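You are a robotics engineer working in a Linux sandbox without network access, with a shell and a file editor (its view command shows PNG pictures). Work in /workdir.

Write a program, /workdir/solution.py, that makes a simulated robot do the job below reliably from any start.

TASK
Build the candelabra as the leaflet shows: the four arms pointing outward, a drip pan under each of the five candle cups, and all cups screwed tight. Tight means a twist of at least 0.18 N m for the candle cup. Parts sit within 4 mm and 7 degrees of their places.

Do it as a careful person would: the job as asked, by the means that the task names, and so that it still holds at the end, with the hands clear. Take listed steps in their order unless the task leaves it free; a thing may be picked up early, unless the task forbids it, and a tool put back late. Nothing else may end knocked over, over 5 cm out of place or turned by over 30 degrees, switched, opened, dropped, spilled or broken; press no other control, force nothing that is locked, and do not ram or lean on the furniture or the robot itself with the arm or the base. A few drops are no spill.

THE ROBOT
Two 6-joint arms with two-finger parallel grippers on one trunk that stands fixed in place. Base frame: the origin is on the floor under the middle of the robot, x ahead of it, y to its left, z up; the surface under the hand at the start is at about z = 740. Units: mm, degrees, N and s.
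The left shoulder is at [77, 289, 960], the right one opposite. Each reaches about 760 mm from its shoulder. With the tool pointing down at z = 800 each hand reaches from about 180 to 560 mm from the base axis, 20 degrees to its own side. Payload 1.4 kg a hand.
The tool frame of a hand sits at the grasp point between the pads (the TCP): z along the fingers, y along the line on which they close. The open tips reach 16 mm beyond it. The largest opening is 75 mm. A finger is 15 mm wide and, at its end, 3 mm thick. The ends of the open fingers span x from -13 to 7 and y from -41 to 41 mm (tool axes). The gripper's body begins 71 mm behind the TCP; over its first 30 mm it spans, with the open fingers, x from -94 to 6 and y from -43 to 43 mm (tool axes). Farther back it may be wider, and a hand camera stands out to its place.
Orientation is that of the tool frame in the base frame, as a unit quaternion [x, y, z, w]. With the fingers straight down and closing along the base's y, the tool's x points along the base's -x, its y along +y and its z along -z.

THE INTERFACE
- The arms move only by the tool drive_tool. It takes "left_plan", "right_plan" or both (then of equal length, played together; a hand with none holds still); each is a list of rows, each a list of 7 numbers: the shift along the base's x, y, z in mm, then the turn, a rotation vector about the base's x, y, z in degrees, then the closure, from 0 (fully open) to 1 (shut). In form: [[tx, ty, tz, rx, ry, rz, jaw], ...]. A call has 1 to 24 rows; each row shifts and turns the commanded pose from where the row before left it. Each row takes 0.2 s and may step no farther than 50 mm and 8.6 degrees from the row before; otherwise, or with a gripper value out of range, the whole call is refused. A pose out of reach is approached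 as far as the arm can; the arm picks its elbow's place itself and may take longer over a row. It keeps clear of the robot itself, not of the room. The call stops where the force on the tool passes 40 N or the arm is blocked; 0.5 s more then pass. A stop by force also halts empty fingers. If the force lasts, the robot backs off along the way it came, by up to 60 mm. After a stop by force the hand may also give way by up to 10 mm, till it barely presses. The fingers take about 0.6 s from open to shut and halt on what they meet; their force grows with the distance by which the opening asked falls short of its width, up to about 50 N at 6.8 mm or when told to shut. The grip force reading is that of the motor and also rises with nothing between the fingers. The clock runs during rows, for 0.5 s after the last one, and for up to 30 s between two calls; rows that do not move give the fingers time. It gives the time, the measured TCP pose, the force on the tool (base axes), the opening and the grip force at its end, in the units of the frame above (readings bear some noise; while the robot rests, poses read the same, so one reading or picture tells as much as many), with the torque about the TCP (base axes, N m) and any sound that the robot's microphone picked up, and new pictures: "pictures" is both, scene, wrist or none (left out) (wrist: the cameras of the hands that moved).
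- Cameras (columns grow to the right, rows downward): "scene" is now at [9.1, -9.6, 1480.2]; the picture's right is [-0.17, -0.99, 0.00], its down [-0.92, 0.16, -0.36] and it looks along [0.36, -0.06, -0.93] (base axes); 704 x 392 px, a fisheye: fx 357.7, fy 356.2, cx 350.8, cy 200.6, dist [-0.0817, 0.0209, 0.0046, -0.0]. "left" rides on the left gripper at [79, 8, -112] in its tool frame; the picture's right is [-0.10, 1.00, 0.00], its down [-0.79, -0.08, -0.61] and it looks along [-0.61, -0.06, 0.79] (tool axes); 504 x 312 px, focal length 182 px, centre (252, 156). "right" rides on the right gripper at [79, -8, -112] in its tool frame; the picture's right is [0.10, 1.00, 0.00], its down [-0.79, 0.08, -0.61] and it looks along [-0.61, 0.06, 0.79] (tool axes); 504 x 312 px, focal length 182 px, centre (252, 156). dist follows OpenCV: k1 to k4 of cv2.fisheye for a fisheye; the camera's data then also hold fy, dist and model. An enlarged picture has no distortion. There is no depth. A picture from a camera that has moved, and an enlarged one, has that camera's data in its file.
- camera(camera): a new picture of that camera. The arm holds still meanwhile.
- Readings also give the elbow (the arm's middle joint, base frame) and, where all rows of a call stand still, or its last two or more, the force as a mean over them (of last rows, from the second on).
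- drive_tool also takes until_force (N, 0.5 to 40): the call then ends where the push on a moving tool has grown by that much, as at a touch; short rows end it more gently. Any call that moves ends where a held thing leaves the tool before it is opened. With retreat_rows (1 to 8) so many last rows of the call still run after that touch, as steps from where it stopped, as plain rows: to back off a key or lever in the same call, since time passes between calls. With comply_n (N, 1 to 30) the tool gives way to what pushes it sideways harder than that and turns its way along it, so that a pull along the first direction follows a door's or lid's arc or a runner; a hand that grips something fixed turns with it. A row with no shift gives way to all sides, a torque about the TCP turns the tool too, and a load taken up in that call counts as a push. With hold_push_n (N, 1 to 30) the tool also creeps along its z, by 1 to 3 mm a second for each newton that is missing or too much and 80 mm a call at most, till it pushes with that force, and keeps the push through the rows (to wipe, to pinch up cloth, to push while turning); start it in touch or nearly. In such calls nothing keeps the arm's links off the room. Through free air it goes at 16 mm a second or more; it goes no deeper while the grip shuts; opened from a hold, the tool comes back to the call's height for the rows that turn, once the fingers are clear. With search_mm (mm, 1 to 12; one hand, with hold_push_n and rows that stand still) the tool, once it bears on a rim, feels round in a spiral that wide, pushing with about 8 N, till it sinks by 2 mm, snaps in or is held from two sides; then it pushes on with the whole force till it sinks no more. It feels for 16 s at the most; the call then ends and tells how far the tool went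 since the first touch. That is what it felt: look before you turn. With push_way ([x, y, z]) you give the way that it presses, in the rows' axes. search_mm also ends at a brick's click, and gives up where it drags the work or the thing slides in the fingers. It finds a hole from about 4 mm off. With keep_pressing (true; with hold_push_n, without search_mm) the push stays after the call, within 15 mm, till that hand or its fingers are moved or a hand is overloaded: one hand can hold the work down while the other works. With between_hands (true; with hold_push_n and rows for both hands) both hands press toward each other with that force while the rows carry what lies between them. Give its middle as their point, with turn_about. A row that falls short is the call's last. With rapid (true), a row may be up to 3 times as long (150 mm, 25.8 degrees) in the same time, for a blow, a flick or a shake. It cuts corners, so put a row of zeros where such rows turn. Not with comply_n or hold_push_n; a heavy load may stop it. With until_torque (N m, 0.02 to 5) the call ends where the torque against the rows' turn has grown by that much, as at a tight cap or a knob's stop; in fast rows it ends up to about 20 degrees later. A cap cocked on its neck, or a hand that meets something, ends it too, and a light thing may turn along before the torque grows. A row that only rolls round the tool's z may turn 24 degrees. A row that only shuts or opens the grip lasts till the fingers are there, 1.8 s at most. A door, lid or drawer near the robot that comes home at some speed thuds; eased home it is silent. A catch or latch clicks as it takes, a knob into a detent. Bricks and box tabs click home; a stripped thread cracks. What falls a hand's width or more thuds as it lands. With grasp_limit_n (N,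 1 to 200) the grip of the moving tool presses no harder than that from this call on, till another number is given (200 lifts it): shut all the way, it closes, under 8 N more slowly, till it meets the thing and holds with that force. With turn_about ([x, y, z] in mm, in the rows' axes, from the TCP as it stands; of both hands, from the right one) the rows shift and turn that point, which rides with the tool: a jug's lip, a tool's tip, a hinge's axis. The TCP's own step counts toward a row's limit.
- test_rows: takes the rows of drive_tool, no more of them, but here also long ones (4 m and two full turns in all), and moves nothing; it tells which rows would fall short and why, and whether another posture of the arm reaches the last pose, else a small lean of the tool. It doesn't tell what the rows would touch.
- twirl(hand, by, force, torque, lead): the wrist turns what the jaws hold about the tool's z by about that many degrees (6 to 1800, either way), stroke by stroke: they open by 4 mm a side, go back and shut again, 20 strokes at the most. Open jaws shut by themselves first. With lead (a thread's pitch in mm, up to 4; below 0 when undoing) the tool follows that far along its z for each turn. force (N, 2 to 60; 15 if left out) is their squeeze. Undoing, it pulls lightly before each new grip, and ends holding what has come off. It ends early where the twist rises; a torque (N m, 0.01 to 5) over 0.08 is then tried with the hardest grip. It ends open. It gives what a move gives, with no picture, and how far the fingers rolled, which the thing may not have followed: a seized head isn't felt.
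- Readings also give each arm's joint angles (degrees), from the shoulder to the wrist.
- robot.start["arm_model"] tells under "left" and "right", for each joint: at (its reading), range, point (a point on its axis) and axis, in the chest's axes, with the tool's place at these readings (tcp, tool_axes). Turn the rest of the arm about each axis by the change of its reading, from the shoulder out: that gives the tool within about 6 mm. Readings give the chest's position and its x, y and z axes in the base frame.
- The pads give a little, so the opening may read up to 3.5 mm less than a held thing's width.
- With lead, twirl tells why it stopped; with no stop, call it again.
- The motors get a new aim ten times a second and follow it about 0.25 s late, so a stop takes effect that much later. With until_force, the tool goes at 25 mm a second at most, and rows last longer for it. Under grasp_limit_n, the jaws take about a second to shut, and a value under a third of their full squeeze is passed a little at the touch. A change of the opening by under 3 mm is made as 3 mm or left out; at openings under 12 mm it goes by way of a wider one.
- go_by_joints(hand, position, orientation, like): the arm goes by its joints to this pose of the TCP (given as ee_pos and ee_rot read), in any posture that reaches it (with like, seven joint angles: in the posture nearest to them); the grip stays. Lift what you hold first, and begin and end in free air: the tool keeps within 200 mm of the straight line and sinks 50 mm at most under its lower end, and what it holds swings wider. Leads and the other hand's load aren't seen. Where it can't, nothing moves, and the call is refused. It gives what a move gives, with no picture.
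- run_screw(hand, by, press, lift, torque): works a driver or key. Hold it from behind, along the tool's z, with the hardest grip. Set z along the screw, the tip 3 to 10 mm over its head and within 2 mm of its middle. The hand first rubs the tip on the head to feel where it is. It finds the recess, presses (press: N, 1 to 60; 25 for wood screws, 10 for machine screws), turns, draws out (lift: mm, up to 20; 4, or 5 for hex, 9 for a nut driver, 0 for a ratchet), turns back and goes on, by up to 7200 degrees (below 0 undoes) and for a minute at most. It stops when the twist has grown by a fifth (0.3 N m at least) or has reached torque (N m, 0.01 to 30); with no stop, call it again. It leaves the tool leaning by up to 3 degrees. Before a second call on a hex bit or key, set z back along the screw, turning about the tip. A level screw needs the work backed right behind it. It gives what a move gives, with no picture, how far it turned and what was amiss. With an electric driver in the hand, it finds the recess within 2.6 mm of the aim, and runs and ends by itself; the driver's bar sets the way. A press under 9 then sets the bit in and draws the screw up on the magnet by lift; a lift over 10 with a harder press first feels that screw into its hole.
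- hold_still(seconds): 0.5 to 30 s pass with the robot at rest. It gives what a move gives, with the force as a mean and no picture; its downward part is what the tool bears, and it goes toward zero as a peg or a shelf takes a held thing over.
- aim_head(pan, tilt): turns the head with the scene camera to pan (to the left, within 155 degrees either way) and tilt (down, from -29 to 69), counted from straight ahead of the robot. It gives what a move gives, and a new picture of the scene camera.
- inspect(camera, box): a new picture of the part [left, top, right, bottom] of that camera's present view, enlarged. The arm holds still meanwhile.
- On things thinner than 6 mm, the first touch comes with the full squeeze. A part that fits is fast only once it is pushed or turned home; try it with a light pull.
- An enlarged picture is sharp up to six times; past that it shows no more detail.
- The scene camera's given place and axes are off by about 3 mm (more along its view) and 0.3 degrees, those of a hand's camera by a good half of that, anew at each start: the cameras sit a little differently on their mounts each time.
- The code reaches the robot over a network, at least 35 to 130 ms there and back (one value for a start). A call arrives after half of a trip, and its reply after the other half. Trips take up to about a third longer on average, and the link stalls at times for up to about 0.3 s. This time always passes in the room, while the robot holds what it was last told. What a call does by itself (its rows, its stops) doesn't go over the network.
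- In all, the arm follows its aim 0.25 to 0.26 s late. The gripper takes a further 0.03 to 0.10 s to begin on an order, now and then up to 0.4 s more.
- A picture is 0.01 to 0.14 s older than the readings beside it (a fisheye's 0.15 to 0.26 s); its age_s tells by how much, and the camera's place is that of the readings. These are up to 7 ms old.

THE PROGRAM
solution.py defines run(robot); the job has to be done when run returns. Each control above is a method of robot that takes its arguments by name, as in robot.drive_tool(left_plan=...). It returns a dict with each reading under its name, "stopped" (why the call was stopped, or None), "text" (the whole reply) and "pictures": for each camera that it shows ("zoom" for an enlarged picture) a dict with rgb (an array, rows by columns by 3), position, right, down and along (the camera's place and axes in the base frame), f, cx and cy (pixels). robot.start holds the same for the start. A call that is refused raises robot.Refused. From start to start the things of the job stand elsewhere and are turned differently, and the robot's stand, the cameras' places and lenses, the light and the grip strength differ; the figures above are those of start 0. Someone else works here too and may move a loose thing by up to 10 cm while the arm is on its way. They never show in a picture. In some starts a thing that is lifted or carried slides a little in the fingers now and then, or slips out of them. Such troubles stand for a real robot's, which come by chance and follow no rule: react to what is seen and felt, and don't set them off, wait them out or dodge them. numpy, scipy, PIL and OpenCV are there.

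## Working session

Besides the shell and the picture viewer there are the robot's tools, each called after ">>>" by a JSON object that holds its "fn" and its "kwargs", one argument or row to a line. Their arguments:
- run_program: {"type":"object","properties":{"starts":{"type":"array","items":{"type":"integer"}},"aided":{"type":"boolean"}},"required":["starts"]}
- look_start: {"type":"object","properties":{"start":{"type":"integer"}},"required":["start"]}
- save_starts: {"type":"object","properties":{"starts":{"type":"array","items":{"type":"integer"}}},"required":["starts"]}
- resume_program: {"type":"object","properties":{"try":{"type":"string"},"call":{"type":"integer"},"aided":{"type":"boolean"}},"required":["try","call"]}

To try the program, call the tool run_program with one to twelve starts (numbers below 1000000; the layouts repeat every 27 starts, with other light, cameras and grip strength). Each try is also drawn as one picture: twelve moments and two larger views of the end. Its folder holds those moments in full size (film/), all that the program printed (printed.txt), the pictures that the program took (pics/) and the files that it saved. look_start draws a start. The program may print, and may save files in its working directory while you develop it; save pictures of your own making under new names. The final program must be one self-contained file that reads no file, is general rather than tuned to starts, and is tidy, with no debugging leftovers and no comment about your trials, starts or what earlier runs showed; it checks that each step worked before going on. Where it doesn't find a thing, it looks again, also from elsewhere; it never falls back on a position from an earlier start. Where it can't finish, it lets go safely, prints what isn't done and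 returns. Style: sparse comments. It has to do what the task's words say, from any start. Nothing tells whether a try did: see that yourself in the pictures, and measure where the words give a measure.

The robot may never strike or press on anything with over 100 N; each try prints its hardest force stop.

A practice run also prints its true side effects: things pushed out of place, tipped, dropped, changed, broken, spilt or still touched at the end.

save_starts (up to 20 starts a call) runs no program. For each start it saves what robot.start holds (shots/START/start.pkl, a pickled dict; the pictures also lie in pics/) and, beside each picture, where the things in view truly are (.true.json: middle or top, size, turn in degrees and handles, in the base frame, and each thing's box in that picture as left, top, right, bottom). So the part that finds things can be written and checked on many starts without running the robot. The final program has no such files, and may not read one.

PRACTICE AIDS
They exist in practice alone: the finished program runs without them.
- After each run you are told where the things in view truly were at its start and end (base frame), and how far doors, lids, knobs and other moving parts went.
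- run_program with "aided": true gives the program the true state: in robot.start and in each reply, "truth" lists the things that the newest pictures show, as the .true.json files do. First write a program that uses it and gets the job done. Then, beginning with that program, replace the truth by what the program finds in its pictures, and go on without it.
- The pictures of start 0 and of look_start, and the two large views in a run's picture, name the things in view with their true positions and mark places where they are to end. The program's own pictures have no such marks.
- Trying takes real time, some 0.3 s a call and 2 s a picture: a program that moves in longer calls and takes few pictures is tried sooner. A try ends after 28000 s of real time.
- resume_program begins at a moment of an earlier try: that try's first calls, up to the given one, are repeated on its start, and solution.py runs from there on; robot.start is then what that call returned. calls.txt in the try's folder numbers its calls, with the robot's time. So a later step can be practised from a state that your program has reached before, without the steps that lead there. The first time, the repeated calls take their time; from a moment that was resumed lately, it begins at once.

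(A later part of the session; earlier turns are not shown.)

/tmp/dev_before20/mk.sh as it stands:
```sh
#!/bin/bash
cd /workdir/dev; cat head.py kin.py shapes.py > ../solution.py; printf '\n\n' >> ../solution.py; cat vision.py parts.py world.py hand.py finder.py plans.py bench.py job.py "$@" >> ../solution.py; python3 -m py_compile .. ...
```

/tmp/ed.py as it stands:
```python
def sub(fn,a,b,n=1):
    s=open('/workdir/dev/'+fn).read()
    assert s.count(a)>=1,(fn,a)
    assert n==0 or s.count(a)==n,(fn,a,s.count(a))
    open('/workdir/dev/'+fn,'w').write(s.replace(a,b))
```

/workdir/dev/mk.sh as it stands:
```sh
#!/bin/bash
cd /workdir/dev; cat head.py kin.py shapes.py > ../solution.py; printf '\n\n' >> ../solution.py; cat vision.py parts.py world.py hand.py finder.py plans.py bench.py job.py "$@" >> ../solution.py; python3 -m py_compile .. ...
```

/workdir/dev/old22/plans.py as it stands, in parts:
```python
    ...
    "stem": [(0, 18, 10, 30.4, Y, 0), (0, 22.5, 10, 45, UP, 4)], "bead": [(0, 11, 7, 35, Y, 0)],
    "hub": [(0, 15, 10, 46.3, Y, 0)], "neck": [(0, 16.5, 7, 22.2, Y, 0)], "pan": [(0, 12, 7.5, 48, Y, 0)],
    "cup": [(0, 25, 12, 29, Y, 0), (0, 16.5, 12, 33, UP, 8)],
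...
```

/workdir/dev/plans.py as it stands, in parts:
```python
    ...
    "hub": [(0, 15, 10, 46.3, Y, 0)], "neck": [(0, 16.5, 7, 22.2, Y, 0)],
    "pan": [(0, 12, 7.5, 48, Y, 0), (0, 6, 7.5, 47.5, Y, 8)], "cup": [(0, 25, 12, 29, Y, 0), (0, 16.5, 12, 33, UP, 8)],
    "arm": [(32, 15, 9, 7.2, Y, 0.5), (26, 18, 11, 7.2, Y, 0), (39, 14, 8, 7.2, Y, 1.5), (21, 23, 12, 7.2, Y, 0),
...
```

```bash
cd /workdir/dev; cat /tmp/ed.py; python3 - <<'E'
exec(open('/tmp/ed.py').read())
sub('plans.py','"pan": [(0, 12, 7.5, 48, Y, 0), (0, 6, 7.5, 47.5, Y, 8)]','"pan": [(0, 12, 7.5, 48, Y, 0)]')
E
diff -r old22 . | grep -v '^Only' | head -120; cat mock.py | head -90
```

```text
def sub(fn,a,b,n=1):
    s=open('/workdir/dev/'+fn).read()
    assert s.count(a)>=1,(fn,a)
    assert n==0 or s.count(a)==n,(fn,a,s.count(a))
    open('/workdir/dev/'+fn,'w').write(s.replace(a,b))
diff -r old22/bench.py ./bench.py
214a215,235
>     def low_courses(self, hand, goal):
>         """Joints to pass so that a load stays low, and rises only beside the site and well within the table's edge."""
>         start, bend = hand.pose, min(SWAYING + 3, hand.joints_for(goal)[2])
>         spots = [self.site + radius * way for radius in (135, 175, 215) for way in SPINS[::2, :3, 0]]
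>         spots.sort(key=lambda p: np.hypot(*(p - start[:3, 3])[:2]) + 2 * np.hypot(*(p - goal[:3, 3])[:2]) - 4 * min(self.inside(p), 240))
>         low = start[2, 3] + 20
>         for spot, top in itertools.product(spots, goal[2, 3] + np.array([4, 30, 65])):
>             column = hand.joints_for(np.array([pose(goal[:3, :3], [*spot[:2], z]) for z in np.linspace(low, top, 4)]))
>             if hand.chain.room(column).min() > 3 and column[:, 2].min() > bend:
>                 yield [*hand.lifted(start, low), *column, *hand.lifted(goal, top)[::-1]]
> 
>     def courses(self, hand, goal):
>         """Joints to pass on the way to the goal, the lowest ways first."""
>         ends = hand.pose, goal
>         if hand.held and goal[2, 3] > hand.pose[2, 3] + 60:
>             yield from itertools.islice(self.low_courses(hand, goal), 30)
>         outward = [rz(bearing(t[:3, 3] - self.site - 30 * t[:3, 2]))[:, 0] for t in ends]
>         for (inward, aside), height in itertools.product([(0, 0), (0.12, 0), (0, 45), (0.25, 0)], HEIGHTS):
>             up, down = (hand.lifted(t, height, inward, aside * out) for t, out in zip(ends, outward))
>             yield [*up, *down[::-1]]
> 
223,226c244,245
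<         outward = [rz(bearing(t[:3, 3] - self.site - 30 * t[:3, 2]))[:, 0] for t in (start, goal)]
<         for (inward, aside), height in itertools.product([(0, 0), (0.12, 0), (0, 45), (0.25, 0)], HEIGHTS):
<             up, down = (hand.lifted(t, height, inward, aside * out) for t, out in zip((start, goal), outward))
<             stops = [hand.q, *up, *down[::-1], end]
---
>         for course in self.courses(hand, goal):
>             stops = [hand.q, *course, end]
239c258
<             if lack <= 0:
---
>             if lack <= 2:
diff -r old22/dj.py ./dj.py
56,58c56,58
<         s.say('  SKEW %.1f'%k,[(round(bearing(t.pose[:3,0]),1),'*'*(t is a)) for t in s.work() if t.kind=='arm'],'true',hub,[t['yaw'] for t in T if 'scrolled' in t['name']]); return k
<     def drive(s,h,rows,height):
<         r=_Job.drive(s,h,rows,height); s.say('  drive',r,'h %.1f'%height,*map(np.array,s.record)); return r
---
>         s.say('  SKEW %.1f'%k,['%.1f%s'%(bearing(t.pose[:3,0]),'*'*(t is a)) for t in s.work() if t.kind=='arm'],'true',hub,[t['yaw'] for t in T if 'scrolled' in t['name']]); return k
>     def drive(s,h,rows,height,brace):
>         r=_Job.drive(s,h,rows,height,brace); s.say('  drive',r,'h %.1f'%height,*map(np.array,s.record)); return r
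diff -r old22/hand.py ./hand.py
155c155
<         return np.vstack([apply(at, SHELL), *(line + 62 * np.vstack([np.eye(3), -np.eye(3)]))])
---
>         return np.vstack([apply(at, SHELL), *(line + 75 * np.vstack([np.eye(3), -np.eye(3)]))])
157c157
<     def lifted(self, t, height, inward, aside):
---
>     def lifted(self, t, height, inward=0, aside=np.zeros(3)):
diff -r old22/job.py ./job.py
6c6
< PITCH, TIGHT = 1.0, 0.21
---
> PITCH, TIGHT, BRACE = 1.0, 0.21, 3.5
118c118,119
<         fine = (free > 22) & np.array([self.inside(p) > radius + 25 for p in grid])
---
>         inside = np.array([self.inside(p) for p in grid]) - radius
>         fine = (free > 22) & (inside > 25)
123c124
<         costs = 150 / np.clip(free, 1, 70) + self.stretch(grid) / 25 + np.linalg.norm(grid - thing.centre, axis=1) / 150
---
>         costs = 150 / np.clip([free, inside], 1, 70).min(0) + self.stretch(grid) / 25 + np.linalg.norm(grid - thing.centre, axis=1) / 150
411c412,414
<         tight = self.drive(hand, rows, seat.offset(cup)[1])
---
>         # The twist on an outer cup would swing its arm round, so the hand braces against that.
>         brace = np.r_[BRACE * seat.parent.pose[:3, 1] * (seat.parent.kind == "arm"), 0, 0, 0]
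>         tight = self.drive(hand, rows, seat.offset(cup)[1], brace)
435c438
<             if abs(skew) < 2:
---
>             if abs(skew) < 2.7:
440,441c443
<             hand.move(swung(hand.pose, arm.pose, -skew))
<             arm.sit(arm.parent, arm.local @ pose(rz(-skew), 0))
---
>             hand.move(swung(hand.pose, arm.pose, -skew - 2.5 * np.sign(skew)), mm=1.5)
444c446
<     def drive(self, hand, rows, height):
---
>     def drive(self, hand, rows, height, brace):
454c456
<                 twist = self.tighten(hand, rows, 5 if squeeze < 50 else 8)
---
>                 twist = self.tighten(hand, rows, brace, 5 if squeeze < 50 else 8)
461c463
<     def tighten(self, hand, rows, most):
---
>     def tighten(self, hand, rows, brace, most):
463a466
>         steps[0] = steps[0] + brace
diff -r old22/mock.py ./mock.py
69a70,75
>     def run_along(s,h,r,o):
>         if h.held and r.poses[-1][2,3]>h.pose[2,3]+60:
>             risk=sum(np.exp(-max(0,s.inside(t[:3,3]))/(.7*(t[2,3]-765))) for t in r.poses); k=[t[2,3]>h.pose[2,3]+55 for t in r.poses].index(True)
>             s.risks.append((risk,len(r.poses),k,s.inside(r.poses[k][:3,3]),r.lack))
>         Job.run_along(s,h,r,o)
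>     risks=[]
76c82
<     print(n,ok,'el %.0f'%r.low,'site',j.site[:2].round(),'%ds robot %d calls %ds cpu'%(r.clock,r.n,time.time()-t0),' '.join(j.log),flush=True); return j
---
>     print(n,ok,'el %.0f'%r.low,'site',j.site[:2].round(),'%ds robot %d calls %ds cpu'%(r.clock,r.n,time.time()-t0),' '.join(j.log),flush=True); R=np.array(j.risks); print('   inside %.0f'%j.inside(j.site),'risk,n,k,inside,lack',R.mean(0).round(1),'rise inside',R[:,3].round()); j.risks.clear(); return j
diff -r old22/plans.py ./plans.py
8,9c8,9
<     "hub": [(0, 15, 10, 46.3, Y, 0)], "neck": [(0, 16.5, 7, 22.2, Y, 0)], "pan": [(0, 12, 7.5, 48, Y, 0)],
<     "cup": [(0, 25, 12, 29, Y, 0), (0, 16.5, 12, 33, UP, 8)],
---
>     "hub": [(0, 15, 10, 46.3, Y, 0)], "neck": [(0, 16.5, 7, 22.2, Y, 0)],
>     "pan": [(0, 12, 7.5, 48, Y, 0)], "cup": [(0, 25, 12, 29, Y, 0), (0, 16.5, 12, 33, UP, 8)],
from pv import *
import builtins
use('hand','finder','plans','bench','job')
D=pickle.load(open('sight.pkl','rb'))
def furn(n):
    fn=f'/tmp/furn{n}.pkl'
    if not os.path.exists(fn):
        v=pano(n); pickle.dump((Finder(v).furniture(),v.robot.start),open(fn,'wb'))
    return pickle.load(open(fn,'rb'))
class Robot:
    class Refused(Exception): pass
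    def __init__(s,start):
        s.start=start; s.r={k:v for k,v in start.items() if k!='pictures'}; s.clock=0; s.n=0; s.cmd={}; s.low=99
    def drive_tool(s,rapid=False,**kw):
        side='left' if 'left_plan' in kw else 'right'; h=s.job.hands[side=='right']; c=s.cmd.get(side,h.read); J=s.job; s.n+=1; s.clock+=.5
        pts=np.vstack([J.obstacles(h.held),J.other(h).bulk(J.other(h).pose)]); g=99; rm=99; stopped=None; w=h.width
        for row in kw[side+'_plan']:
            k=3 if rapid else 1; assert np.linalg.norm(row[:3])<=50*k and np.linalg.norm(row[3:6])<=8.6*k,row
            t=c=s.cmd[side]=pose(rot(np.radians(row[3:6]))@c[:3,:3],c[:3,3]+row[:3]); s.clock+=.2
            w=75*(1-row[6]) or s.width
            if h.held and h.held.kind!='foot':
                p=t@h.held.local; floor=TABLE
                if J.seat and np.linalg.norm(J.seat.pose[:2,3]-p[:2,3])<3: floor=J.seat.pose[2,3]+CUP_REST*(J.seat.kind=='cup')
                low=apply(p,h.held.shape.cloud)[:,2].min() if floor==TABLE else p[2,3]
                if low<floor: t=raised(t,floor-low)
            if (row[6]<1 or h.held) and clearance(t,pts,w,w,20)<g: g=clearance(t,pts,w,w,20); gt=t,w
            q=h.chain.solve(t); s.low=min(s.low,q[2]); rm=min(rm,(h.chain.wall-35-h.sign*h.chain.limb(q)[1,1])); rm=min(rm,np.nan_to_num(np.minimum(q-h.chain.range[:,0],h.chain.range[:,1]-q),nan=-99).min())
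        if g<1 or rm<-1: print('    !! gap %.1f room %.0f'%(g,rm),side,gt[0][:3,3].round(),min([(clearance(gt[0],p,gt[1],gt[1]),k) for k,p in [('hand',J.other(h).bulk(J.other(h).pose)),('fix',J.fixtures)]+[(u.kind,u.cloud) for u in J.things if u is not h.held]])[1],'from',h.pose[:3,3].round(),'to',t[:3,3].round(),'other',J.other(h).pose[:3,3].round(),J.log[-1:],[f.name for f in traceback.extract_stack()[-6:-2]])
        if rm==-99: q=h.q
        Q=np.zeros(7); Q[JOINTS]=q
        s.r.update({side+'_ee_pos':t[:3,3],side+'_ee_rot':Rot.from_matrix(t[:3,:3]).as_quat(),side+'_joint angles':Q,side+'_gripper_width':w,side+'_torque':[0,0,.3*(w<35)],side+'_ft_force':[0,0,3*(t-c)[2,3]],'stopped':stopped,'text':''})
        return dict(s.r)
    def hold_still(s,seconds): s.clock+=seconds; return dict(s.r)
import traceback
class M(Job):
    seat=None; troubles=0
    def rematch(s,*a): pass
    def jog(s,*a): pass
    def calibrate(s,h): pass
    def picture(s,*a): return None
    def see(s,*a,**k): return True
    see_work=see
    def survey(s):
        for hand in s.hands: s.retire(hand,hand.home)
        if s.table is None:
            s.furnish(*s.furn)
            s.things=[Thing(s.belief,k,t,ON_TABLE) for k,t in s.layout]
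    def recover(s):
        print('    RECOVER',s.err); 
        s.troubles+=1
        if s.troubles>2: raise KeyError('mock')
        Job.recover(s)
    def persist(s,step,*a):
        def f(*a):
            try: return step(*a)
            except Failed as e: s.err=(str(e),[f.name for f in traceback.extract_tb(e.__traceback__)][1:]); raise
        return Job.persist(s,f,*a)
    def take(s,t,p):
        s.robot.width=p.width; s.seat=None
        s.log.append('%s%s%.0f/%.0f%s'%(t.kind,p.hand.side[0].upper(),np.degrees(np.arccos(-p.tool[2,2])),p.cost,'*' if p.opening-p.width<12 else '')); Job.take(s,t,p)
    def put_down(s,h,g): t=h.held; Job.put_down(s,h,g); s.log[-1]+='>'+'_'*int(t.pose[2,2]<.9)
    def insert(s,h,seat):
        s.seat=seat; o=Job.insert(s,h,seat); d=seat.offset(h.held)[1]
        if d>5: s.log[-1]+='v%.0f'%d
        return o
    def shove(s,t):
        a=t.centre; h=Job.shove(s,t)
        if h: t.local=swung(t.local,pose(np.eye(3),t.centre),np.random.uniform(-40,40)); s.log.append('SHOVE%s%s'%(h.side[0],(t.centre-a)[:2].round()))
        return h
    def run_along(s,h,r,o):
        if h.held and r.poses[-1][2,3]>h.pose[2,3]+60:
            risk=sum(np.exp(-max(0,s.inside(t[:3,3]))/(.7*(t[2,3]-765))) for t in r.poses); k=[t[2,3]>h.pose[2,3]+55 for t in r.poses].index(True)
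            s.risks.append((risk,len(r.poses),k,s.inside(r.poses[k][:3,3]),r.lack))
        Job.run_along(s,h,r,o)
    risks=[]
    def stroke(s,c):
        h,T=Job.stroke(s,c); s.robot.width=29; s.log.append('(%s %.0f %.0f)'%(h.side[0],np.degrees(np.arccos(-T[0][2,2])),gap_between(T[0],T[1])[1]*(len(T)-1))); return h,T
def trial(n,layout=None,cls=M):
    f,start=furn(n); r=Robot(start); j=cls(r); r.job=j; j.furn=f; j.layout=layout or D[n]; j.log=[]; t0=time.time()
    try: j.build(); ok='ok'
    except (Failed,KeyError) as e: ok='FAILED '+str(e)
    print(n,ok,'el %.0f'%r.low,'site',j.site[:2].round(),'%ds robot %d calls %ds cpu'%(r.clock,r.n,time.time()-t0),' '.join(j.log),flush=True); R=np.array(j.risks); print('   inside %.0f'%j.inside(j.site),'risk,n,k,inside,lack',R.mean(0).round(1),'rise inside',R[:,3].round()); j.risks.clear(); return j
if __name__=='__main__':
    for n in map(int,sys.argv[1:]) if len(sys.argv)>1 else STARTS: trial(n)
```

```bash
cd /workdir/dev; mkdir -p old23 && cp *.py old23/; ./mk.sh rec.py dj.py; wc ../solution.py; cat rec.py
```

```text
  2219  13822 113297 ../solution.py


import pickle, time, json, builtins
TM=[]; T0=time.time(); REPLAY=None
def seq(fn):
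    with open(fn,'rb') as f:
        while True:
            try: yield pickle.load(f)
            except EOFError: return
def strip(r):
    r=dict(r); r['pictures']={k:{a:(b if a!='rgb' else cv2.imencode('.png',b[...,::-1])[1]) for a,b in p.items()} for k,p in (r.get('pictures') or {}).items()}; return r
def unstrip(r):
    r=dict(r); r['pictures']={k:{a:(b if a!='rgb' else cv2.imdecode(b,1)[...,::-1].copy()) for a,b in p.items()} for k,p in r['pictures'].items()}; return r
class Rec:
    def __init__(s,robot):
        s.r=robot; s.Refused=robot.Refused; s.n=0; s.clock=0; s.f=open('log.seq','wb'); s.left=0; s.start=robot.start
        if REPLAY: s.old=seq('/workdir/runs/%s/log.seq'%REPLAY[0]); s.left=REPLAY[1]; s.start=unstrip(next(s.old)[2])
        pickle.dump(('start',{},strip(s.start)),s.f)
    def __getattr__(s,name):
        def g(**kw):
            t0=time.time(); c0=s.clock
            if s.n<s.left:
                e=next(s.old); r=unstrip(e[2]); assert e[0]==name,(s.n,name,e[0])
            else: r=getattr(s.r,name)(**kw); TM.append((name,time.time()-t0,r.get('clock',c0)-c0))
            s.n+=1; s.clock=r.get('clock',s.clock); s.last=r; pickle.dump((name,kw,strip(r)),s.f); s.f.flush()
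            if r.get('stopped'): print('   STOP',s.n,name,r['stopped'][:150])
            if 'heard' in r: print('   HEARD',s.n,r['heard'])
            return r
        return g
def dump():
    print('real %.0f cpu %.0f'%(time.time()-T0,time.process_time()),{n:(sum(a==n for a,_,_ in TM),round(sum(b for a,b,_ in TM if a==n)),round(sum(c for a,_,c in TM if a==n))) for n in {a for a,_,_ in TM}})
np.set_printoptions(suppress=True,precision=2,linewidth=170)
def draw(view,group,others=(),im=None,k=1.0,col=(0,0,255)):
    if im is None: im=cv2.resize(view.rgb[...,::-1],None,fx=k,fy=k,interpolation=cv2.INTER_CUBIC)
    p,d,l=view.edges(group,others)
    for a,b in zip(view.project(p-d*l[:,None]*.25),view.project(p+d*l[:,None]*.25)):
        cv2.line(im,tuple(int(v) for v in ((a+.5)*k-.5)*16),tuple(int(v) for v in ((b+.5)*k-.5)*16),col,1,cv2.LINE_AA,4)
    return im
```

>>> {"fn": "run_program", "kwargs": {
  "starts": [45,64,27,29,30,31,33,35,39,40,41,42],
  "aided": true
}}

```text
start 45: the program ran to its end; ended at 1473 s after 1088 calls; force stops 0; side effects: none; picture: runs/023_start45/film.png
truly, at the start (base frame, mm): candelabra foot middle [467.0, 30.0, 830.0], turned 176.0 degrees; chased stem middle [610.0, 266.0, 762.0], turned -143.0 degrees; blue bead middle [599.0, 91.0, 749.0], turned 167.0 degrees; arm hub middle [636.0, 372.0, 753.0], turned 119.0 degrees; flanged neck middle [505.0, 364.0, 758.0], turned 23.0 degrees; scrolled arm middle [423.0, 131.0, 766.0], turned 21.0 degrees; drip pan middle [317.0, -26.0, 746.0], turned 5.0 degrees; scrolled arm middle [395.0, 287.0, 773.0], turned -148.0 degrees; drip pan middle [301.0, -242.0, 746.0], turned 150.0 degrees; scrolled arm middle [322.0, 85.0, 766.0], turned 49.0 degrees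; drip pan middle [453.0, -405.0, 746.0], turned -168.0 degrees; scrolled arm middle [569.0, 218.0, 766.0], turned -3.0 degrees; drip pan middle [444.0, -224.0, 746.0], turned -23.0 degrees; drip pan middle [607.0, -388.0, 746.0], turned 29.0 degrees; candle cup middle [460.0, -122.0, 756.0], turned 50.0 degrees; candle cup middle [573.0, -69.0, 756.0], turned -29.0 degrees
truly, at the end (base frame, mm): candelabra foot middle [401.0, 12.0, 830.0], turned 165.0 degrees; chased stem middle [402.0, 13.0, 796.0], turned 176.0 degrees; blue bead middle [401.0, 13.0, 828.0], turned 145.0 degrees; arm hub middle [402.0, 12.0, 850.0], turned 39.0 degrees; flanged neck middle [401.0, 12.0, 889.0], turned -29.0 degrees; scrolled arm middle [364.0, -17.0, 865.0], turned -142.0 degrees; drip pan middle [401.0, 13.0, 913.0], turned -4.0 degrees; scrolled arm middle [373.0, 50.0, 865.0], turned 127.0 degrees; drip pan middle [450.0, -49.0, 886.0], turned 158.0 degrees; scrolled arm middle [440.0, 41.0, 865.0], turned 36.0 degrees; drip pan middle [341.0, -34.0, 885.0], turned -102.0 degrees; scrolled arm middle [431.0, -25.0, 865.0], turned -51.0 degrees; drip pan middle [356.0, 73.0, 886.0], turned -12.0 degrees; drip pan middle [464.0, 58.0, 885.0], turned 74.0 degrees; candle cup middle [464.0, 58.0, 900.0], turned -19.0 degrees; candle cup middle [355.0, 73.0, 901.0], turned -26.0 degrees
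calls 1088 clock 1473 1 troubles

start 64: the program ran to its end; ended at 409 s after 444 calls; force stops 0; side effects: none; picture: runs/023_start64/film.png
truly, at the start (base frame, mm): candelabra foot middle [546.0, -128.0, 830.0], turned 133.0 degrees; chased stem middle [633.0, 166.0, 762.0], turned 134.0 degrees; blue bead middle [367.0, 339.0, 749.0], turned 135.0 degrees; arm hub middle [737.0, 297.0, 753.0], turned -34.0 degrees; flanged neck middle [535.0, 0.0, 758.0], turned 77.0 degrees; scrolled arm middle [563.0, 175.0, 766.0], turned -102.0 degrees; drip pan middle [450.0, 45.0, 746.0], turned 91.0 degrees; scrolled arm middle [411.0, 110.0, 766.0], turned -11.0 degrees; drip pan middle [439.0, -397.0, 746.0], turned -67.0 degrees; scrolled arm middle [356.0, 250.0, 766.0], turned -92.0 degrees; drip pan middle [512.0, -259.0, 746.0], turned -57.0 degrees; scrolled arm middle [608.0, 386.0, 766.0], turned 141.0 degrees; drip pan middle [386.0, -153.0, 746.0], turned -172.0 degrees; drip pan middle [565.0, -385.0, 746.0], turned 22.0 degrees; candle cup middle [371.0, 32.0, 756.0], turned 154.0 degrees; candle cup middle [626.0, 52.0, 756.0], turned -95.0 degrees
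truly, at the end (base frame, mm): candelabra foot middle [378.0, -8.0, 830.0], turned 123.0 degrees; chased stem middle [377.0, -8.0, 796.0], turned 102.0 degrees; blue bead middle [378.0, -8.0, 828.0], turned 84.0 degrees; arm hub middle [379.0, -8.0, 921.0], turned -42.0 degrees; flanged neck middle [535.0, 0.0, 758.0], turned 77.0 degrees; scrolled arm middle [563.0, 175.0, 766.0], turned -102.0 degrees; drip pan middle [408.0, 440.0, 746.0], turned 142.0 degrees; scrolled arm middle [411.0, 110.0, 766.0], turned -11.0 degrees; scrolled arm middle [356.0, 250.0, 766.0], turned -92.0 degrees; drip pan middle [512.0, -259.0, 746.0], turned -57.0 degrees; scrolled arm middle [608.0, 386.0, 766.0], turned 141.0 degrees; drip pan middle [386.0, -153.0, 746.0], turned -172.0 degrees; drip pan middle [565.0, -385.0, 746.0], turned 22.0 degrees; candle cup middle [469.0, 341.0, 756.0], turned -166.0 degrees; candle cup middle [626.0, 52.0, 756.0], turned -95.0 degrees; candle cup middle [412.0, -297.0, 756.0], turned -52.0 degrees
calls 444 clock 408 8 troubles

start 27: the program ran to its end; ended at 1463 s after 1164 calls; force stops 0; side effects: none; picture: runs/023_start27/film.png
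truly, at the start (base frame, mm): candelabra foot middle [499.0, 8.0, 830.0], turned -80.0 degrees; chased stem middle [501.0, 292.0, 762.0], turned 85.0 degrees; blue bead middle [353.0, 26.0, 749.0], turned 118.0 degrees; arm hub middle [615.0, 312.0, 753.0], turned 19.0 degrees; flanged neck middle [321.0, 112.0, 758.0], turned -18.0 degrees; scrolled arm middle [510.0, 131.0, 766.0], turned 48.0 degrees; drip pan middle [410.0, -184.0, 746.0], turned -93.0 degrees; scrolled arm middle [292.0, 217.0, 766.0], turned -91.0 degrees; drip pan middle [333.0, -146.0, 746.0], turned -94.0 degrees; scrolled arm middle [369.0, 349.0, 766.0], turned 91.0 degrees; drip pan middle [349.0, -363.0, 746.0], turned -25.0 degrees; scrolled arm middle [432.0, 279.0, 766.0], turned 2.0 degrees; drip pan middle [538.0, -139.0, 746.0], turned -68.0 degrees; drip pan middle [442.0, -301.0, 746.0], turned 140.0 degrees; candle cup middle [583.0, -273.0, 756.0], turned 173.0 degrees; candle cup middle [600.0, 16.0, 756.0], turned 60.0 degrees
truly, at the end (base frame, mm): candelabra foot middle [371.0, -23.0, 830.0], turned -81.0 degrees; chased stem middle [371.0, -23.0, 796.0], turned 37.0 degrees; blue bead middle [372.0, -22.0, 828.0], turned 120.0 degrees; arm hub middle [372.0, -22.0, 850.0], turned -49.0 degrees; flanged neck middle [371.0, -23.0, 889.0], turned -66.0 degrees; scrolled arm middle [403.0, -58.0, 865.0], turned -49.0 degrees; drip pan middle [431.0, 26.0, 886.0], turned -67.0 degrees; scrolled arm middle [335.0, -53.0, 865.0], turned -141.0 degrees; drip pan middle [422.0, -80.0, 885.0], turned -83.0 degrees; scrolled arm middle [341.0, 14.0, 865.0], turned 129.0 degrees; drip pan middle [323.0, 36.0, 886.0], turned 8.0 degrees; scrolled arm middle [409.0, 8.0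, 865.0], turned 39.0 degrees; drip pan middle [313.0, -72.0, 886.0], turned -47.0 degrees; drip pan middle [371.0, -22.0, 913.0], turned -177.0 degrees; candle cup middle [371.0, -23.0, 928.0], turned 80.0 degrees; candle cup middle [431.0, 26.0, 901.0], turned 34.0 degrees
calls 1164 clock 1462 5 troubles

start 29: the program ran to its end; ended at 1514 s after 1209 calls; force stops 0; side effects: none; picture: runs/023_start29/film.png
truly, at the start (base frame, mm): candelabra foot middle [477.0, 168.0, 830.0], turned -102.0 degrees; chased stem middle [273.0, 504.0, 762.0], turned 178.0 degrees; blue bead middle [435.0, 481.0, 749.0], turned -46.0 degrees; arm hub middle [596.0, 473.0, 753.0], turned -68.0 degrees; flanged neck middle [531.0, 339.0, 758.0], turned 140.0 degrees; scrolled arm middle [329.0, 600.0, 766.0], turned -152.0 degrees; drip pan middle [228.0, 250.0, 746.0], turned 56.0 degrees; scrolled arm middle [277.0, 450.0, 766.0], turned 173.0 degrees; scrolled arm middle [372.0, 195.0, 766.0], turned -99.0 degrees; drip pan middle [264.0, 13.0, 746.0], turned -169.0 degrees; scrolled arm middle [306.0, 101.0, 766.0], turned 165.0 degrees; drip pan middle [512.0, -185.0, 746.0], turned -129.0 degrees; drip pan middle [386.0, 1.0, 746.0], turned -103.0 degrees; candle cup middle [495.0, -23.0, 756.0], turned -50.0 degrees; candle cup middle [348.0, 274.0, 756.0], turned -9.0 degrees; candle cup middle [430.0, -115.0, 756.0], turned 53.0 degrees
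truly, at the end (base frame, mm): candelabra foot middle [361.0, 29.0, 830.0], turned -99.0 degrees; chased stem middle [362.0, 29.0, 796.0], turned 150.0 degrees; blue bead middle [361.0, 30.0, 828.0], turned -101.0 degrees; arm hub middle [362.0, 29.0, 850.0], turned -135.0 degrees; flanged neck middle [362.0, 29.0, 889.0], turned 94.0 degrees; scrolled arm middle [397.0, 62.0, 865.0], turned 43.0 degrees; drip pan middle [418.0, 82.0, 885.0], turned 0.0 degrees; scrolled arm middle [328.0, 63.0, 865.0], turned 135.0 degrees; drip pan middle [306.0, -24.0, 885.0], turned 101.0 degrees; scrolled arm middle [395.0, -5.0, 865.0], turned -47.0 degrees; drip pan middle [362.0, 28.0, 913.0], turned 165.0 degrees; scrolled arm middle [327.0, -4.0, 865.0], turned -137.0 degrees; drip pan middle [308.0, 84.0, 885.0], turned -94.0 degrees; drip pan middle [415.0, -27.0, 886.0], turned -51.0 degrees; candle cup middle [415.0, -26.0, 901.0], turned -119.0 degrees; candle cup middle [361.0, 29.0, 928.0], turned 179.0 degrees
calls 1209 clock 1514 2 troubles

start 30: the program ran to its end; ended at 1396 s after 1075 calls; force stops 0; side effects: none; picture: runs/023_start30/film.png
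truly, at the start (base frame, mm): candelabra foot middle [481.0, 72.0, 830.0], turned -94.0 degrees; chased stem middle [473.0, 435.0, 762.0], turned 102.0 degrees; blue bead middle [393.0, 366.0, 749.0], turned 43.0 degrees; arm hub middle [659.0, 371.0, 753.0], turned -22.0 degrees; flanged neck middle [525.0, 194.0, 758.0], turned -108.0 degrees; scrolled arm middle [524.0, 283.0, 766.0], turned -165.0 degrees; drip pan middle [351.0, 5.0, 746.0], turned -121.0 degrees; scrolled arm middle [331.0, 262.0, 772.0], turned 90.0 degrees; drip pan middle [280.0, -178.0, 746.0], turned -4.0 degrees; scrolled arm middle [298.0, 135.0, 766.0], turned 167.0 degrees; drip pan middle [367.0, -113.0, 746.0], turned 178.0 degrees; scrolled arm middle [438.0, 233.0, 766.0], turned -92.0 degrees; drip pan middle [460.0, -34.0, 746.0], turned -170.0 degrees; drip pan middle [381.0, -209.0, 746.0], turned 94.0 degrees; candle cup middle [258.0, -247.0, 756.0], turned 80.0 degrees; candle cup middle [525.0, -149.0, 756.0], turned -65.0 degrees
truly, at the end (base frame, mm): candelabra foot middle [363.0, -5.0, 830.0], turned -95.0 degrees; chased stem middle [364.0, -5.0, 796.0], turned 27.0 degrees; blue bead middle [363.0, -4.0, 828.0], turned -19.0 degrees; arm hub middle [363.0, -5.0, 850.0], turned -55.0 degrees; flanged neck middle [363.0, -5.0, 889.0], turned -164.0 degrees; scrolled arm middle [337.0, 35.0, 865.0], turned 123.0 degrees; drip pan middle [364.0, -5.0, 913.0], turned -126.0 degrees; scrolled arm middle [390.0, -45.0, 865.0], turned -57.0 degrees; drip pan middle [427.0, 37.0, 886.0], turned 18.0 degrees; scrolled arm middle [403.0, 22.0, 865.0], turned 33.0 degrees; drip pan middle [300.0, -48.0, 886.0], turned -178.0 degrees; scrolled arm middle [324.0, -32.0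, 865.0], turned -147.0 degrees; drip pan middle [405.0, -70.0, 885.0], turned -176.0 degrees; drip pan middle [322.0, 58.0, 886.0], turned 125.0 degrees; candle cup middle [427.0, 37.0, 901.0], turned 86.0 degrees; candle cup middle [406.0, -70.0, 900.0], turned -84.0 degrees
calls 1075 clock 1396 1 troubles

start 31: the program ran to its end; ended at 1322 s after 1050 calls; force stops 0; side effects: none; picture: runs/023_start31/film.png
truly, at the start (base frame, mm): candelabra foot middle [460.0, -115.0, 830.0], turned -105.0 degrees; chased stem middle [584.0, 302.0, 762.0], turned -124.0 degrees; blue bead middle [521.0, 257.0, 749.0], turned 40.0 degrees; arm hub middle [536.0, 185.0, 753.0], turned 33.0 degrees; flanged neck middle [263.0, -31.0, 758.0], turned -15.0 degrees; scrolled arm middle [252.0, -188.0, 766.0], turned -58.0 degrees; drip pan middle [391.0, 14.0, 746.0], turned 167.0 degrees; scrolled arm middle [440.0, 227.0, 766.0], turned -95.0 degrees; drip pan middle [268.0, -505.0, 746.0], turned 174.0 degrees; scrolled arm middle [369.0, 237.0, 766.0], turned 89.0 degrees; drip pan middle [287.0, -372.0, 746.0], turned 35.0 degrees; scrolled arm middle [443.0, 315.0, 766.0], turned -138.0 degrees; drip pan middle [328.0, -113.0, 746.0], turned 154.0 degrees; drip pan middle [587.0, -421.0, 746.0], turned -135.0 degrees; candle cup middle [331.0, -183.0, 756.0], turned 132.0 degrees; candle cup middle [535.0, -343.0, 756.0], turned -32.0 degrees
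truly, at the end (base frame, mm): candelabra foot middle [369.0, -28.0, 830.0], turned -108.0 degrees; chased stem middle [369.0, -28.0, 796.0], turned -145.0 degrees; blue bead middle [369.0, -28.0, 828.0], turned 20.0 degrees; arm hub middle [368.0, -28.0, 850.0], turned -43.0 degrees; flanged neck middle [369.0, -28.0, 889.0], turned 3.0 degrees; scrolled arm middle [335.0, -62.0, 865.0], turned -135.0 degrees; drip pan middle [369.0, -27.0, 913.0], turned 152.0 degrees; scrolled arm middle [403.0, -61.0, 865.0], turned -44.0 degrees; drip pan middle [314.0, 27.0, 885.0], turned -82.0 degrees; scrolled arm middle [401.0, 8.0, 865.0], turned 47.0 degrees; drip pan middle [421.0, 29.0, 885.0], turned 119.0 degrees; scrolled arm middle [334.0, 6.0, 865.0], turned 135.0 degrees; drip pan middle [315.0, -83.0, 886.0], turned 152.0 degrees; drip pan middle [424.0, -82.0, 885.0], turned -80.0 degrees; candle cup middle [424.0, -81.0, 900.0], turned 115.0 degrees; candle cup middle [315.0, -82.0, 901.0], turned -22.0 degrees
calls 1050 clock 1322 1 troubles

start 33: the program ran to its end; ended at 1468 s after 1093 calls; force stops 0; side effects: none; picture: runs/023_start33/film.png
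truly, at the start (base frame, mm): candelabra foot middle [501.0, 74.0, 830.0], turned -172.0 degrees; chased stem middle [235.0, 243.0, 762.0], turned -24.0 degrees; blue bead middle [461.0, -41.0, 749.0], turned 163.0 degrees; arm hub middle [604.0, 462.0, 753.0], turned 8.0 degrees; flanged neck middle [458.0, 466.0, 758.0], turned 3.0 degrees; scrolled arm middle [353.0, 170.0, 766.0], turned -16.0 degrees; drip pan middle [280.0, 2.0, 746.0], turned 104.0 degrees; scrolled arm middle [273.0, 145.0, 766.0], turned -109.0 degrees; drip pan middle [307.0, -184.0, 746.0], turned 111.0 degrees; scrolled arm middle [492.0, 207.0, 766.0], turned -124.0 degrees; drip pan middle [345.0, -78.0, 746.0], turned -126.0 degrees; scrolled arm middle [528.0, -78.0, 766.0], turned -73.0 degrees; drip pan middle [482.0, -202.0, 746.0], turned -81.0 degrees; drip pan middle [386.0, 102.0, 746.0], turned -66.0 degrees; candle cup middle [287.0, -269.0, 756.0], turned 129.0 degrees; candle cup middle [433.0, -384.0, 756.0], turned 133.0 degrees
truly, at the end (base frame, mm): candelabra foot middle [370.0, 10.0, 830.0], turned -174.0 degrees; chased stem middle [370.0, 10.0, 796.0], turned -55.0 degrees; blue bead middle [370.0, 10.0, 828.0], turned -177.0 degrees; arm hub middle [370.0, 10.0, 850.0], turned -52.0 degrees; flanged neck middle [370.0, 10.0, 889.0], turned -79.0 degrees; scrolled arm middle [409.0, 39.0, 865.0], turned 36.0 degrees; drip pan middle [370.0, 11.0, 913.0], turned 123.0 degrees; scrolled arm middle [400.0, -28.0, 865.0], turned -52.0 degrees; drip pan middle [418.0, -50.0, 886.0], turned 120.0 degrees; scrolled arm middle [342.0, 48.0, 865.0], turned 126.0 degrees; drip pan middle [309.0, -36.0, 886.0], turned -120.0 degrees; scrolled arm middle [332.0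, -19.0, 865.0], turned -144.0 degrees; drip pan middle [325.0, 71.0, 886.0], turned -15.0 degrees; drip pan middle [431.0, 55.0, 886.0], turned -71.0 degrees; candle cup middle [309.0, -35.0, 901.0], turned 112.0 degrees; candle cup middle [432.0, 56.0, 901.0], turned 178.0 degrees
calls 1093 clock 1468 0 troubles

start 35: the program ran to its end; ended at 1376 s after 1086 calls; force stops 0; side effects: none; picture: runs/023_start35/film.png
truly, at the start (base frame, mm): candelabra foot middle [541.0, 99.0, 830.0], turned 3.0 degrees; chased stem middle [646.0, -81.0, 762.0], turned -162.0 degrees; blue bead middle [402.0, 6.0, 749.0], turned 118.0 degrees; arm hub middle [472.0, 461.0, 753.0], turned 81.0 degrees; flanged neck middle [644.0, 334.0, 758.0], turned -121.0 degrees; scrolled arm middle [639.0, 168.0, 766.0], turned 77.0 degrees; drip pan middle [386.0, -80.0, 746.0], turned -89.0 degrees; scrolled arm middle [524.0, -5.0, 766.0], turned 30.0 degrees; drip pan middle [361.0, -253.0, 746.0], turned -14.0 degrees; scrolled arm middle [343.0, 271.0, 766.0], turned -115.0 degrees; drip pan middle [457.0, -158.0, 746.0], turned -75.0 degrees; scrolled arm middle [555.0, 357.0, 766.0], turned 22.0 degrees; drip pan middle [389.0, 106.0, 746.0], turned 179.0 degrees; drip pan middle [593.0, -277.0, 746.0], turned 40.0 degrees; candle cup middle [523.0, -245.0, 756.0], turned -116.0 degrees; candle cup middle [456.0, -264.0, 756.0], turned 116.0 degrees
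truly, at the end (base frame, mm): candelabra foot middle [405.0, 16.0, 830.0], turned 6.0 degrees; chased stem middle [405.0, 16.0, 796.0], turned -143.0 degrees; blue bead middle [405.0, 16.0, 828.0], turned 114.0 degrees; arm hub middle [405.0, 16.0, 850.0], turned 38.0 degrees; flanged neck middle [404.0, 17.0, 889.0], turned -175.0 degrees; scrolled arm middle [376.0, 55.0, 865.0], turned 126.0 degrees; drip pan middle [343.0, -29.0, 885.0], turned -81.0 degrees; scrolled arm middle [444.0, 44.0, 865.0], turned 35.0 degrees; drip pan middle [405.0, 16.0, 913.0], turned 13.0 degrees; scrolled arm middle [367.0, -13.0, 865.0], turned -143.0 degrees; drip pan middle [360.0, 78.0, 886.0], turned -69.0 degrees; scrolled arm middle [434.0, -22.0, 865.0], turned -53.0 degrees; drip pan middle [467.0, 61.0, 885.0], turned 165.0 degrees; drip pan middle [452.0, -45.0, 886.0], turned 75.0 degrees; candle cup middle [344.0, -30.0, 900.0], turned -112.0 degrees; candle cup middle [359.0, 78.0, 901.0], turned 149.0 degrees
calls 1086 clock 1376 0 troubles

start 39: the program ran to its end; ended at 1580 s after 1154 calls; force stops 0; side effects: none; picture: runs/023_start39/film.png
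truly, at the start (base frame, mm): candelabra foot middle [480.0, 201.0, 830.0], turned -58.0 degrees; chased stem middle [292.0, 115.0, 762.0], turned -112.0 degrees; blue bead middle [526.0, 83.0, 749.0], turned 3.0 degrees; arm hub middle [307.0, 548.0, 753.0], turned -36.0 degrees; flanged neck middle [522.0, 415.0, 758.0], turned -148.0 degrees; scrolled arm middle [404.0, 600.0, 766.0], turned -62.0 degrees; drip pan middle [486.0, -70.0, 746.0], turned -58.0 degrees; scrolled arm middle [357.0, 207.0, 766.0], turned -96.0 degrees; drip pan middle [351.0, 307.0, 746.0], turned 32.0 degrees; scrolled arm middle [332.0, 436.0, 773.0], turned -178.0 degrees; drip pan middle [558.0, -233.0, 746.0], turned 57.0 degrees; scrolled arm middle [497.0, 535.0, 766.0], turned -13.0 degrees; drip pan middle [395.0, 8.0, 746.0], turned 87.0 degrees; drip pan middle [269.0, -74.0, 746.0], turned 57.0 degrees; candle cup middle [462.0, 2.0, 756.0], turned -97.0 degrees; candle cup middle [335.0, -48.0, 756.0], turned 178.0 degrees
truly, at the end (base frame, mm): candelabra foot middle [367.0, 18.0, 830.0], turned -56.0 degrees; chased stem middle [366.0, 18.0, 796.0], turned -141.0 degrees; blue bead middle [367.0, 17.0, 828.0], turned 7.0 degrees; arm hub middle [367.0, 18.0, 850.0], turned -138.0 degrees; flanged neck middle [367.0, 18.0, 889.0], turned 134.0 degrees; scrolled arm middle [335.0, 54.0, 865.0], turned 132.0 degrees; drip pan middle [309.0, -33.0, 885.0], turned -39.0 degrees; scrolled arm middle [331.0, -14.0, 865.0], turned -140.0 degrees; drip pan middle [427.0, 67.0, 885.0], turned -19.0 degrees; scrolled arm middle [404.0, 48.0, 865.0], turned 39.0 degrees; drip pan middle [417.0, -40.0, 886.0], turned 78.0 degrees; scrolled arm middle [399.0, -18.0, 865.0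], turned -49.0 degrees; drip pan middle [317.0, 75.0, 885.0], turned 91.0 degrees; drip pan middle [367.0, 19.0, 913.0], turned 79.0 degrees; candle cup middle [316.0, 75.0, 900.0], turned -91.0 degrees; candle cup middle [367.0, 18.0, 928.0], turned 85.0 degrees
calls 1154 clock 1580 1 troubles

start 40: the program ran to its end; ended at 1396 s after 1056 calls; force stops 0; side effects: none; picture: runs/023_start40/film.png
truly, at the start (base frame, mm): candelabra foot middle [471.0, -73.0, 830.0], turned 80.0 degrees; chased stem middle [527.0, -242.0, 762.0], turned -25.0 degrees; blue bead middle [299.0, 214.0, 749.0], turned 118.0 degrees; arm hub middle [546.0, 166.0, 753.0], turned 1.0 degrees; flanged neck middle [456.0, 210.0, 758.0], turned -64.0 degrees; scrolled arm middle [367.0, 270.0, 766.0], turned -113.0 degrees; drip pan middle [441.0, -300.0, 746.0], turned -160.0 degrees; scrolled arm middle [671.0, 159.0, 766.0], turned 54.0 degrees; drip pan middle [339.0, -190.0, 746.0], turned -41.0 degrees; scrolled arm middle [531.0, 84.0, 766.0], turned 45.0 degrees; drip pan middle [303.0, -330.0, 746.0], turned 162.0 degrees; scrolled arm middle [402.0, 340.0, 766.0], turned -179.0 degrees; drip pan middle [485.0, -494.0, 746.0], turned -107.0 degrees; drip pan middle [341.0, -107.0, 746.0], turned -104.0 degrees; candle cup middle [406.0, -186.0, 756.0], turned 175.0 degrees; candle cup middle [631.0, -388.0, 756.0], turned -50.0 degrees
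truly, at the end (base frame, mm): candelabra foot middle [368.0, -24.0, 830.0], turned 75.0 degrees; chased stem middle [369.0, -24.0, 796.0], turned 13.0 degrees; blue bead middle [369.0, -24.0, 828.0], turned 97.0 degrees; arm hub middle [369.0, -24.0, 850.0], turned -43.0 degrees; flanged neck middle [369.0, -24.0, 889.0], turned -108.0 degrees; scrolled arm middle [335.0, -58.0, 865.0], turned -135.0 degrees; drip pan middle [424.0, 30.0, 885.0], turned -125.0 degrees; scrolled arm middle [403.0, 10.0, 865.0], turned 44.0 degrees; drip pan middle [368.0, -23.0, 913.0], turned -22.0 degrees; scrolled arm middle [404.0, -57.0, 865.0], turned -43.0 degrees; drip pan middle [425.0, -76.0, 885.0], turned -120.0 degrees; scrolled arm middle [335.0, 10.0, 865.0], turned 135.0 degrees; drip pan middle [315.0, 31.0, 885.0], turned -32.0 degrees; drip pan middle [315.0, -78.0, 886.0], turned -100.0 degrees; candle cup middle [315.0, 31.0, 900.0], turned -127.0 degrees; candle cup middle [315.0, -78.0, 901.0], turned 166.0 degrees
calls 1056 clock 1396 1 troubles

start 41: the program ran to its end; ended at 1380 s after 1100 calls; force stops 0; side effects: none; picture: runs/023_start41/film.png
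truly, at the start (base frame, mm): candelabra foot middle [532.0, 134.0, 830.0], turned 129.0 degrees; chased stem middle [367.0, 121.0, 762.0], turned -107.0 degrees; blue bead middle [414.0, 182.0, 749.0], turned 170.0 degrees; arm hub middle [352.0, 425.0, 753.0], turned 132.0 degrees; flanged neck middle [550.0, 387.0, 758.0], turned -103.0 degrees; scrolled arm middle [311.0, 205.0, 766.0], turned -114.0 degrees; drip pan middle [346.0, -176.0, 746.0], turned 44.0 degrees; scrolled arm middle [420.0, 532.0, 766.0], turned 179.0 degrees; drip pan middle [456.0, -152.0, 746.0], turned -164.0 degrees; scrolled arm middle [564.0, 279.0, 766.0], turned 62.0 degrees; drip pan middle [420.0, -317.0, 746.0], turned 55.0 degrees; drip pan middle [339.0, -56.0, 746.0], turned 37.0 degrees; drip pan middle [596.0, -274.0, 746.0], turned -177.0 degrees; candle cup middle [518.0, -176.0, 756.0], turned 81.0 degrees; candle cup middle [425.0, -25.0, 756.0], turned -144.0 degrees; candle cup middle [354.0, 62.0, 756.0], turned -87.0 degrees
truly, at the end (base frame, mm): candelabra foot middle [388.0, 15.0, 830.0], turned 133.0 degrees; chased stem middle [389.0, 15.0, 796.0], turned -118.0 degrees; blue bead middle [389.0, 15.0, 828.0], turned 158.0 degrees; arm hub middle [389.0, 15.0, 850.0], turned 48.0 degrees; flanged neck middle [389.0, 15.0, 889.0], turned -144.0 degrees; scrolled arm middle [357.0, -21.0, 865.0], turned -132.0 degrees; drip pan middle [444.0, -40.0, 886.0], turned 69.0 degrees; scrolled arm middle [354.0, 48.0, 865.0], turned 136.0 degrees; drip pan middle [337.0, -42.0, 885.0], turned -137.0 degrees; scrolled arm middle [423.0, 49.0, 865.0], turned 44.0 degrees; drip pan middle [334.0, 67.0, 886.0], turned 101.0 degrees; scrolled arm middle [424.0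, -18.0, 865.0], turned -45.0 degrees; drip pan middle [389.0, 15.0, 913.0], turned 45.0 degrees; drip pan middle [443.0, 70.0, 885.0], turned -133.0 degrees; candle cup middle [337.0, -42.0, 900.0], turned 84.0 degrees; candle cup middle [334.0, 68.0, 901.0], turned -144.0 degrees
calls 1100 clock 1380 0 troubles

start 42: the program ran to its end; ended at 1320 s after 1036 calls; force stops 0; side effects: none; picture: runs/023_start42/film.png
truly, at the start (base frame, mm): candelabra foot middle [510.0, 75.0, 830.0], turned 93.0 degrees; chased stem middle [567.0, -52.0, 762.0], turned -5.0 degrees; blue bead middle [730.0, 275.0, 749.0], turned 146.0 degrees; arm hub middle [588.0, 243.0, 753.0], turned 141.0 degrees; flanged neck middle [452.0, 303.0, 758.0], turned 81.0 degrees; scrolled arm middle [372.0, 315.0, 766.0], turned -142.0 degrees; drip pan middle [381.0, 108.0, 746.0], turned -34.0 degrees; scrolled arm middle [650.0, 50.0, 766.0], turned 63.0 degrees; drip pan middle [677.0, -273.0, 746.0], turned -2.0 degrees; scrolled arm middle [438.0, 409.0, 766.0], turned 123.0 degrees; drip pan middle [382.0, -132.0, 746.0], turned -2.0 degrees; scrolled arm middle [511.0, 212.0, 772.0], turned 90.0 degrees; drip pan middle [478.0, -149.0, 746.0], turned 60.0 degrees; drip pan middle [628.0, -145.0, 746.0], turned -146.0 degrees; candle cup middle [664.0, -375.0, 756.0], turned 116.0 degrees; candle cup middle [565.0, -391.0, 756.0], turned -88.0 degrees
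truly, at the end (base frame, mm): candelabra foot middle [373.0, 14.0, 830.0], turned 86.0 degrees; chased stem middle [373.0, 14.0, 796.0], turned -22.0 degrees; blue bead middle [373.0, 14.0, 828.0], turned 95.0 degrees; arm hub middle [374.0, 14.0, 850.0], turned 118.0 degrees; flanged neck middle [373.0, 13.0, 889.0], turned 17.0 degrees; scrolled arm middle [331.0, -8.0, 865.0], turned -154.0 degrees; drip pan middle [341.0, 83.0, 885.0], turned -62.0 degrees; scrolled arm middle [417.0, 35.0, 865.0], turned 25.0 degrees; drip pan middle [407.0, -55.0, 885.0], turned 17.0 degrees; scrolled arm middle [353.0, 57.0, 865.0], turned 115.0 degrees; drip pan middle [304.0, -20.0, 886.0], turned 29.0 degrees; scrolled arm middle [394.0, -30.0, 865.0], turned -65.0 degrees; drip pan middle [373.0, 13.0, 913.0], turned 67.0 degrees; drip pan middle [443.0, 47.0, 886.0], turned -127.0 degrees; candle cup middle [443.0, 47.0, 901.0], turned 135.0 degrees; candle cup middle [406.0, -56.0, 900.0], turned -79.0 degrees
calls 1036 clock 1320 0 troubles
```

```bash
cd /workdir/runs; for r in 023_*; do echo $r; grep -E "TROUBLE|STOP|HEARD|CAP|Trace" $r/dbg.txt | cut -c1-170; done; cat 023_start64/printed.txt
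```

```text
023_start27
   STOP 83 drive_tool stopped in row 7 (right hand): the held thing left the tool; the commanded pose is now the measured one
94 t108 TROUBLE the pan did not stay where it was put ['bring_foot', 'clear_away', 'put_down', 'put_down', 'stand']
   HEARD 107 thud, thud
   STOP 626 drive_tool stopped in row 5 (right hand): the held thing left the tool; the commanded pose is now the measured one
626 t720 TROUBLE the pan slipped ['advance', 'mount', 'pick', 'check_hold']
   STOP 686 drive_tool stopped in row 5 (right hand): the held thing left the tool; the commanded pose is now the measured one
686 t782 TROUBLE the pan slipped ['advance', 'mount', 'pick', 'check_hold']
   STOP 745 drive_tool stopped in row 16 (right hand): the held thing left the tool; the commanded pose is now the measured one
   HEARD 745 thud
745 t850 TROUBLE a move was stopped ['advance', 'mount', 'insert', 'insert', 'travel', 'travel', 'run_along']
   STOP 983 drive_tool stopped in row 9 (right hand): the held thing left the tool; the commanded pose is now the measured one
983 t1189 TROUBLE a move was stopped ['advance', 'mount', 'insert', 'insert', 'travel', 'travel', 'run_along']
023_start29
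200 t244 TROUBLE the bead was not in its place ['advance', 'mount', 'pick', 'take', 'take', 'sight_loose']
   STOP 283 drive_tool stopped in row 3 (left hand): the force on the tool changed by as much as was asked; the commanded pose now lies on the row's line, as far along as
   STOP 1088 drive_tool stopped in row 7 (right hand): the held thing left the tool; the commanded pose is now the measured one
1088 t1342 TROUBLE the cup slipped ['advance', 'mount', 'pick', 'check_hold']
023_start30
   STOP 137 drive_tool stopped in row 7 (left hand): the held thing left the tool; the commanded pose is now the measured one
137 t167 TROUBLE the stem slipped ['advance', 'mount', 'pick', 'check_hold']
023_start31
378 t422 TROUBLE the neck was not in its place ['advance', 'mount', 'pick', 'take', 'take', 'sight_loose']
023_start33
023_start35
023_start39
409 t515 TROUBLE the arm slipped ['advance', 'mount', 'insert', 'insert', 'check_hold']
425 t536 TROUBLE in recover the arm did not stay where it was put ['recover', 'empty', 'put_down', 'put_down', 'stand']
023_start40
775 t950 TROUBLE the cup was not in its place ['advance', 'mount', 'pick', 'take', 'take', 'sight_loose']
023_start41
023_start42
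023_start45
562 t709 TROUBLE the pan was not in its place ['advance', 'mount', 'pick', 'take', 'take', 'sight_loose']
023_start64
   STOP 213 drive_tool stopped in row 4 (left hand): the force on the tool changed by as much as was asked; the commanded pose now lies on the row's line, as far along as
221 t255 TROUBLE the hub was not seen on its seat ['advance', 'mount']
240 t273 TROUBLE a hub was not on its seat ['advance', 'confirm', 'confirm']
274 t296 TROUBLE no hub was found ['advance', 'mount', 'choose', 'find']
308 t319 TROUBLE no hub was found ['advance', 'mount', 'choose', 'find']
342 t342 TROUBLE no hub was found ['advance', 'mount', 'choose', 'find']
376 t364 TROUBLE no hub was found ['advance', 'mount', 'choose', 'find']
410 t386 TROUBLE no hub was found ['advance', 'mount', 'choose', 'find']
444 t408 TROUBLE no hub was found ['advance', 'mount', 'choose', 'find']
calls 444 clock 408 8 troubles
```

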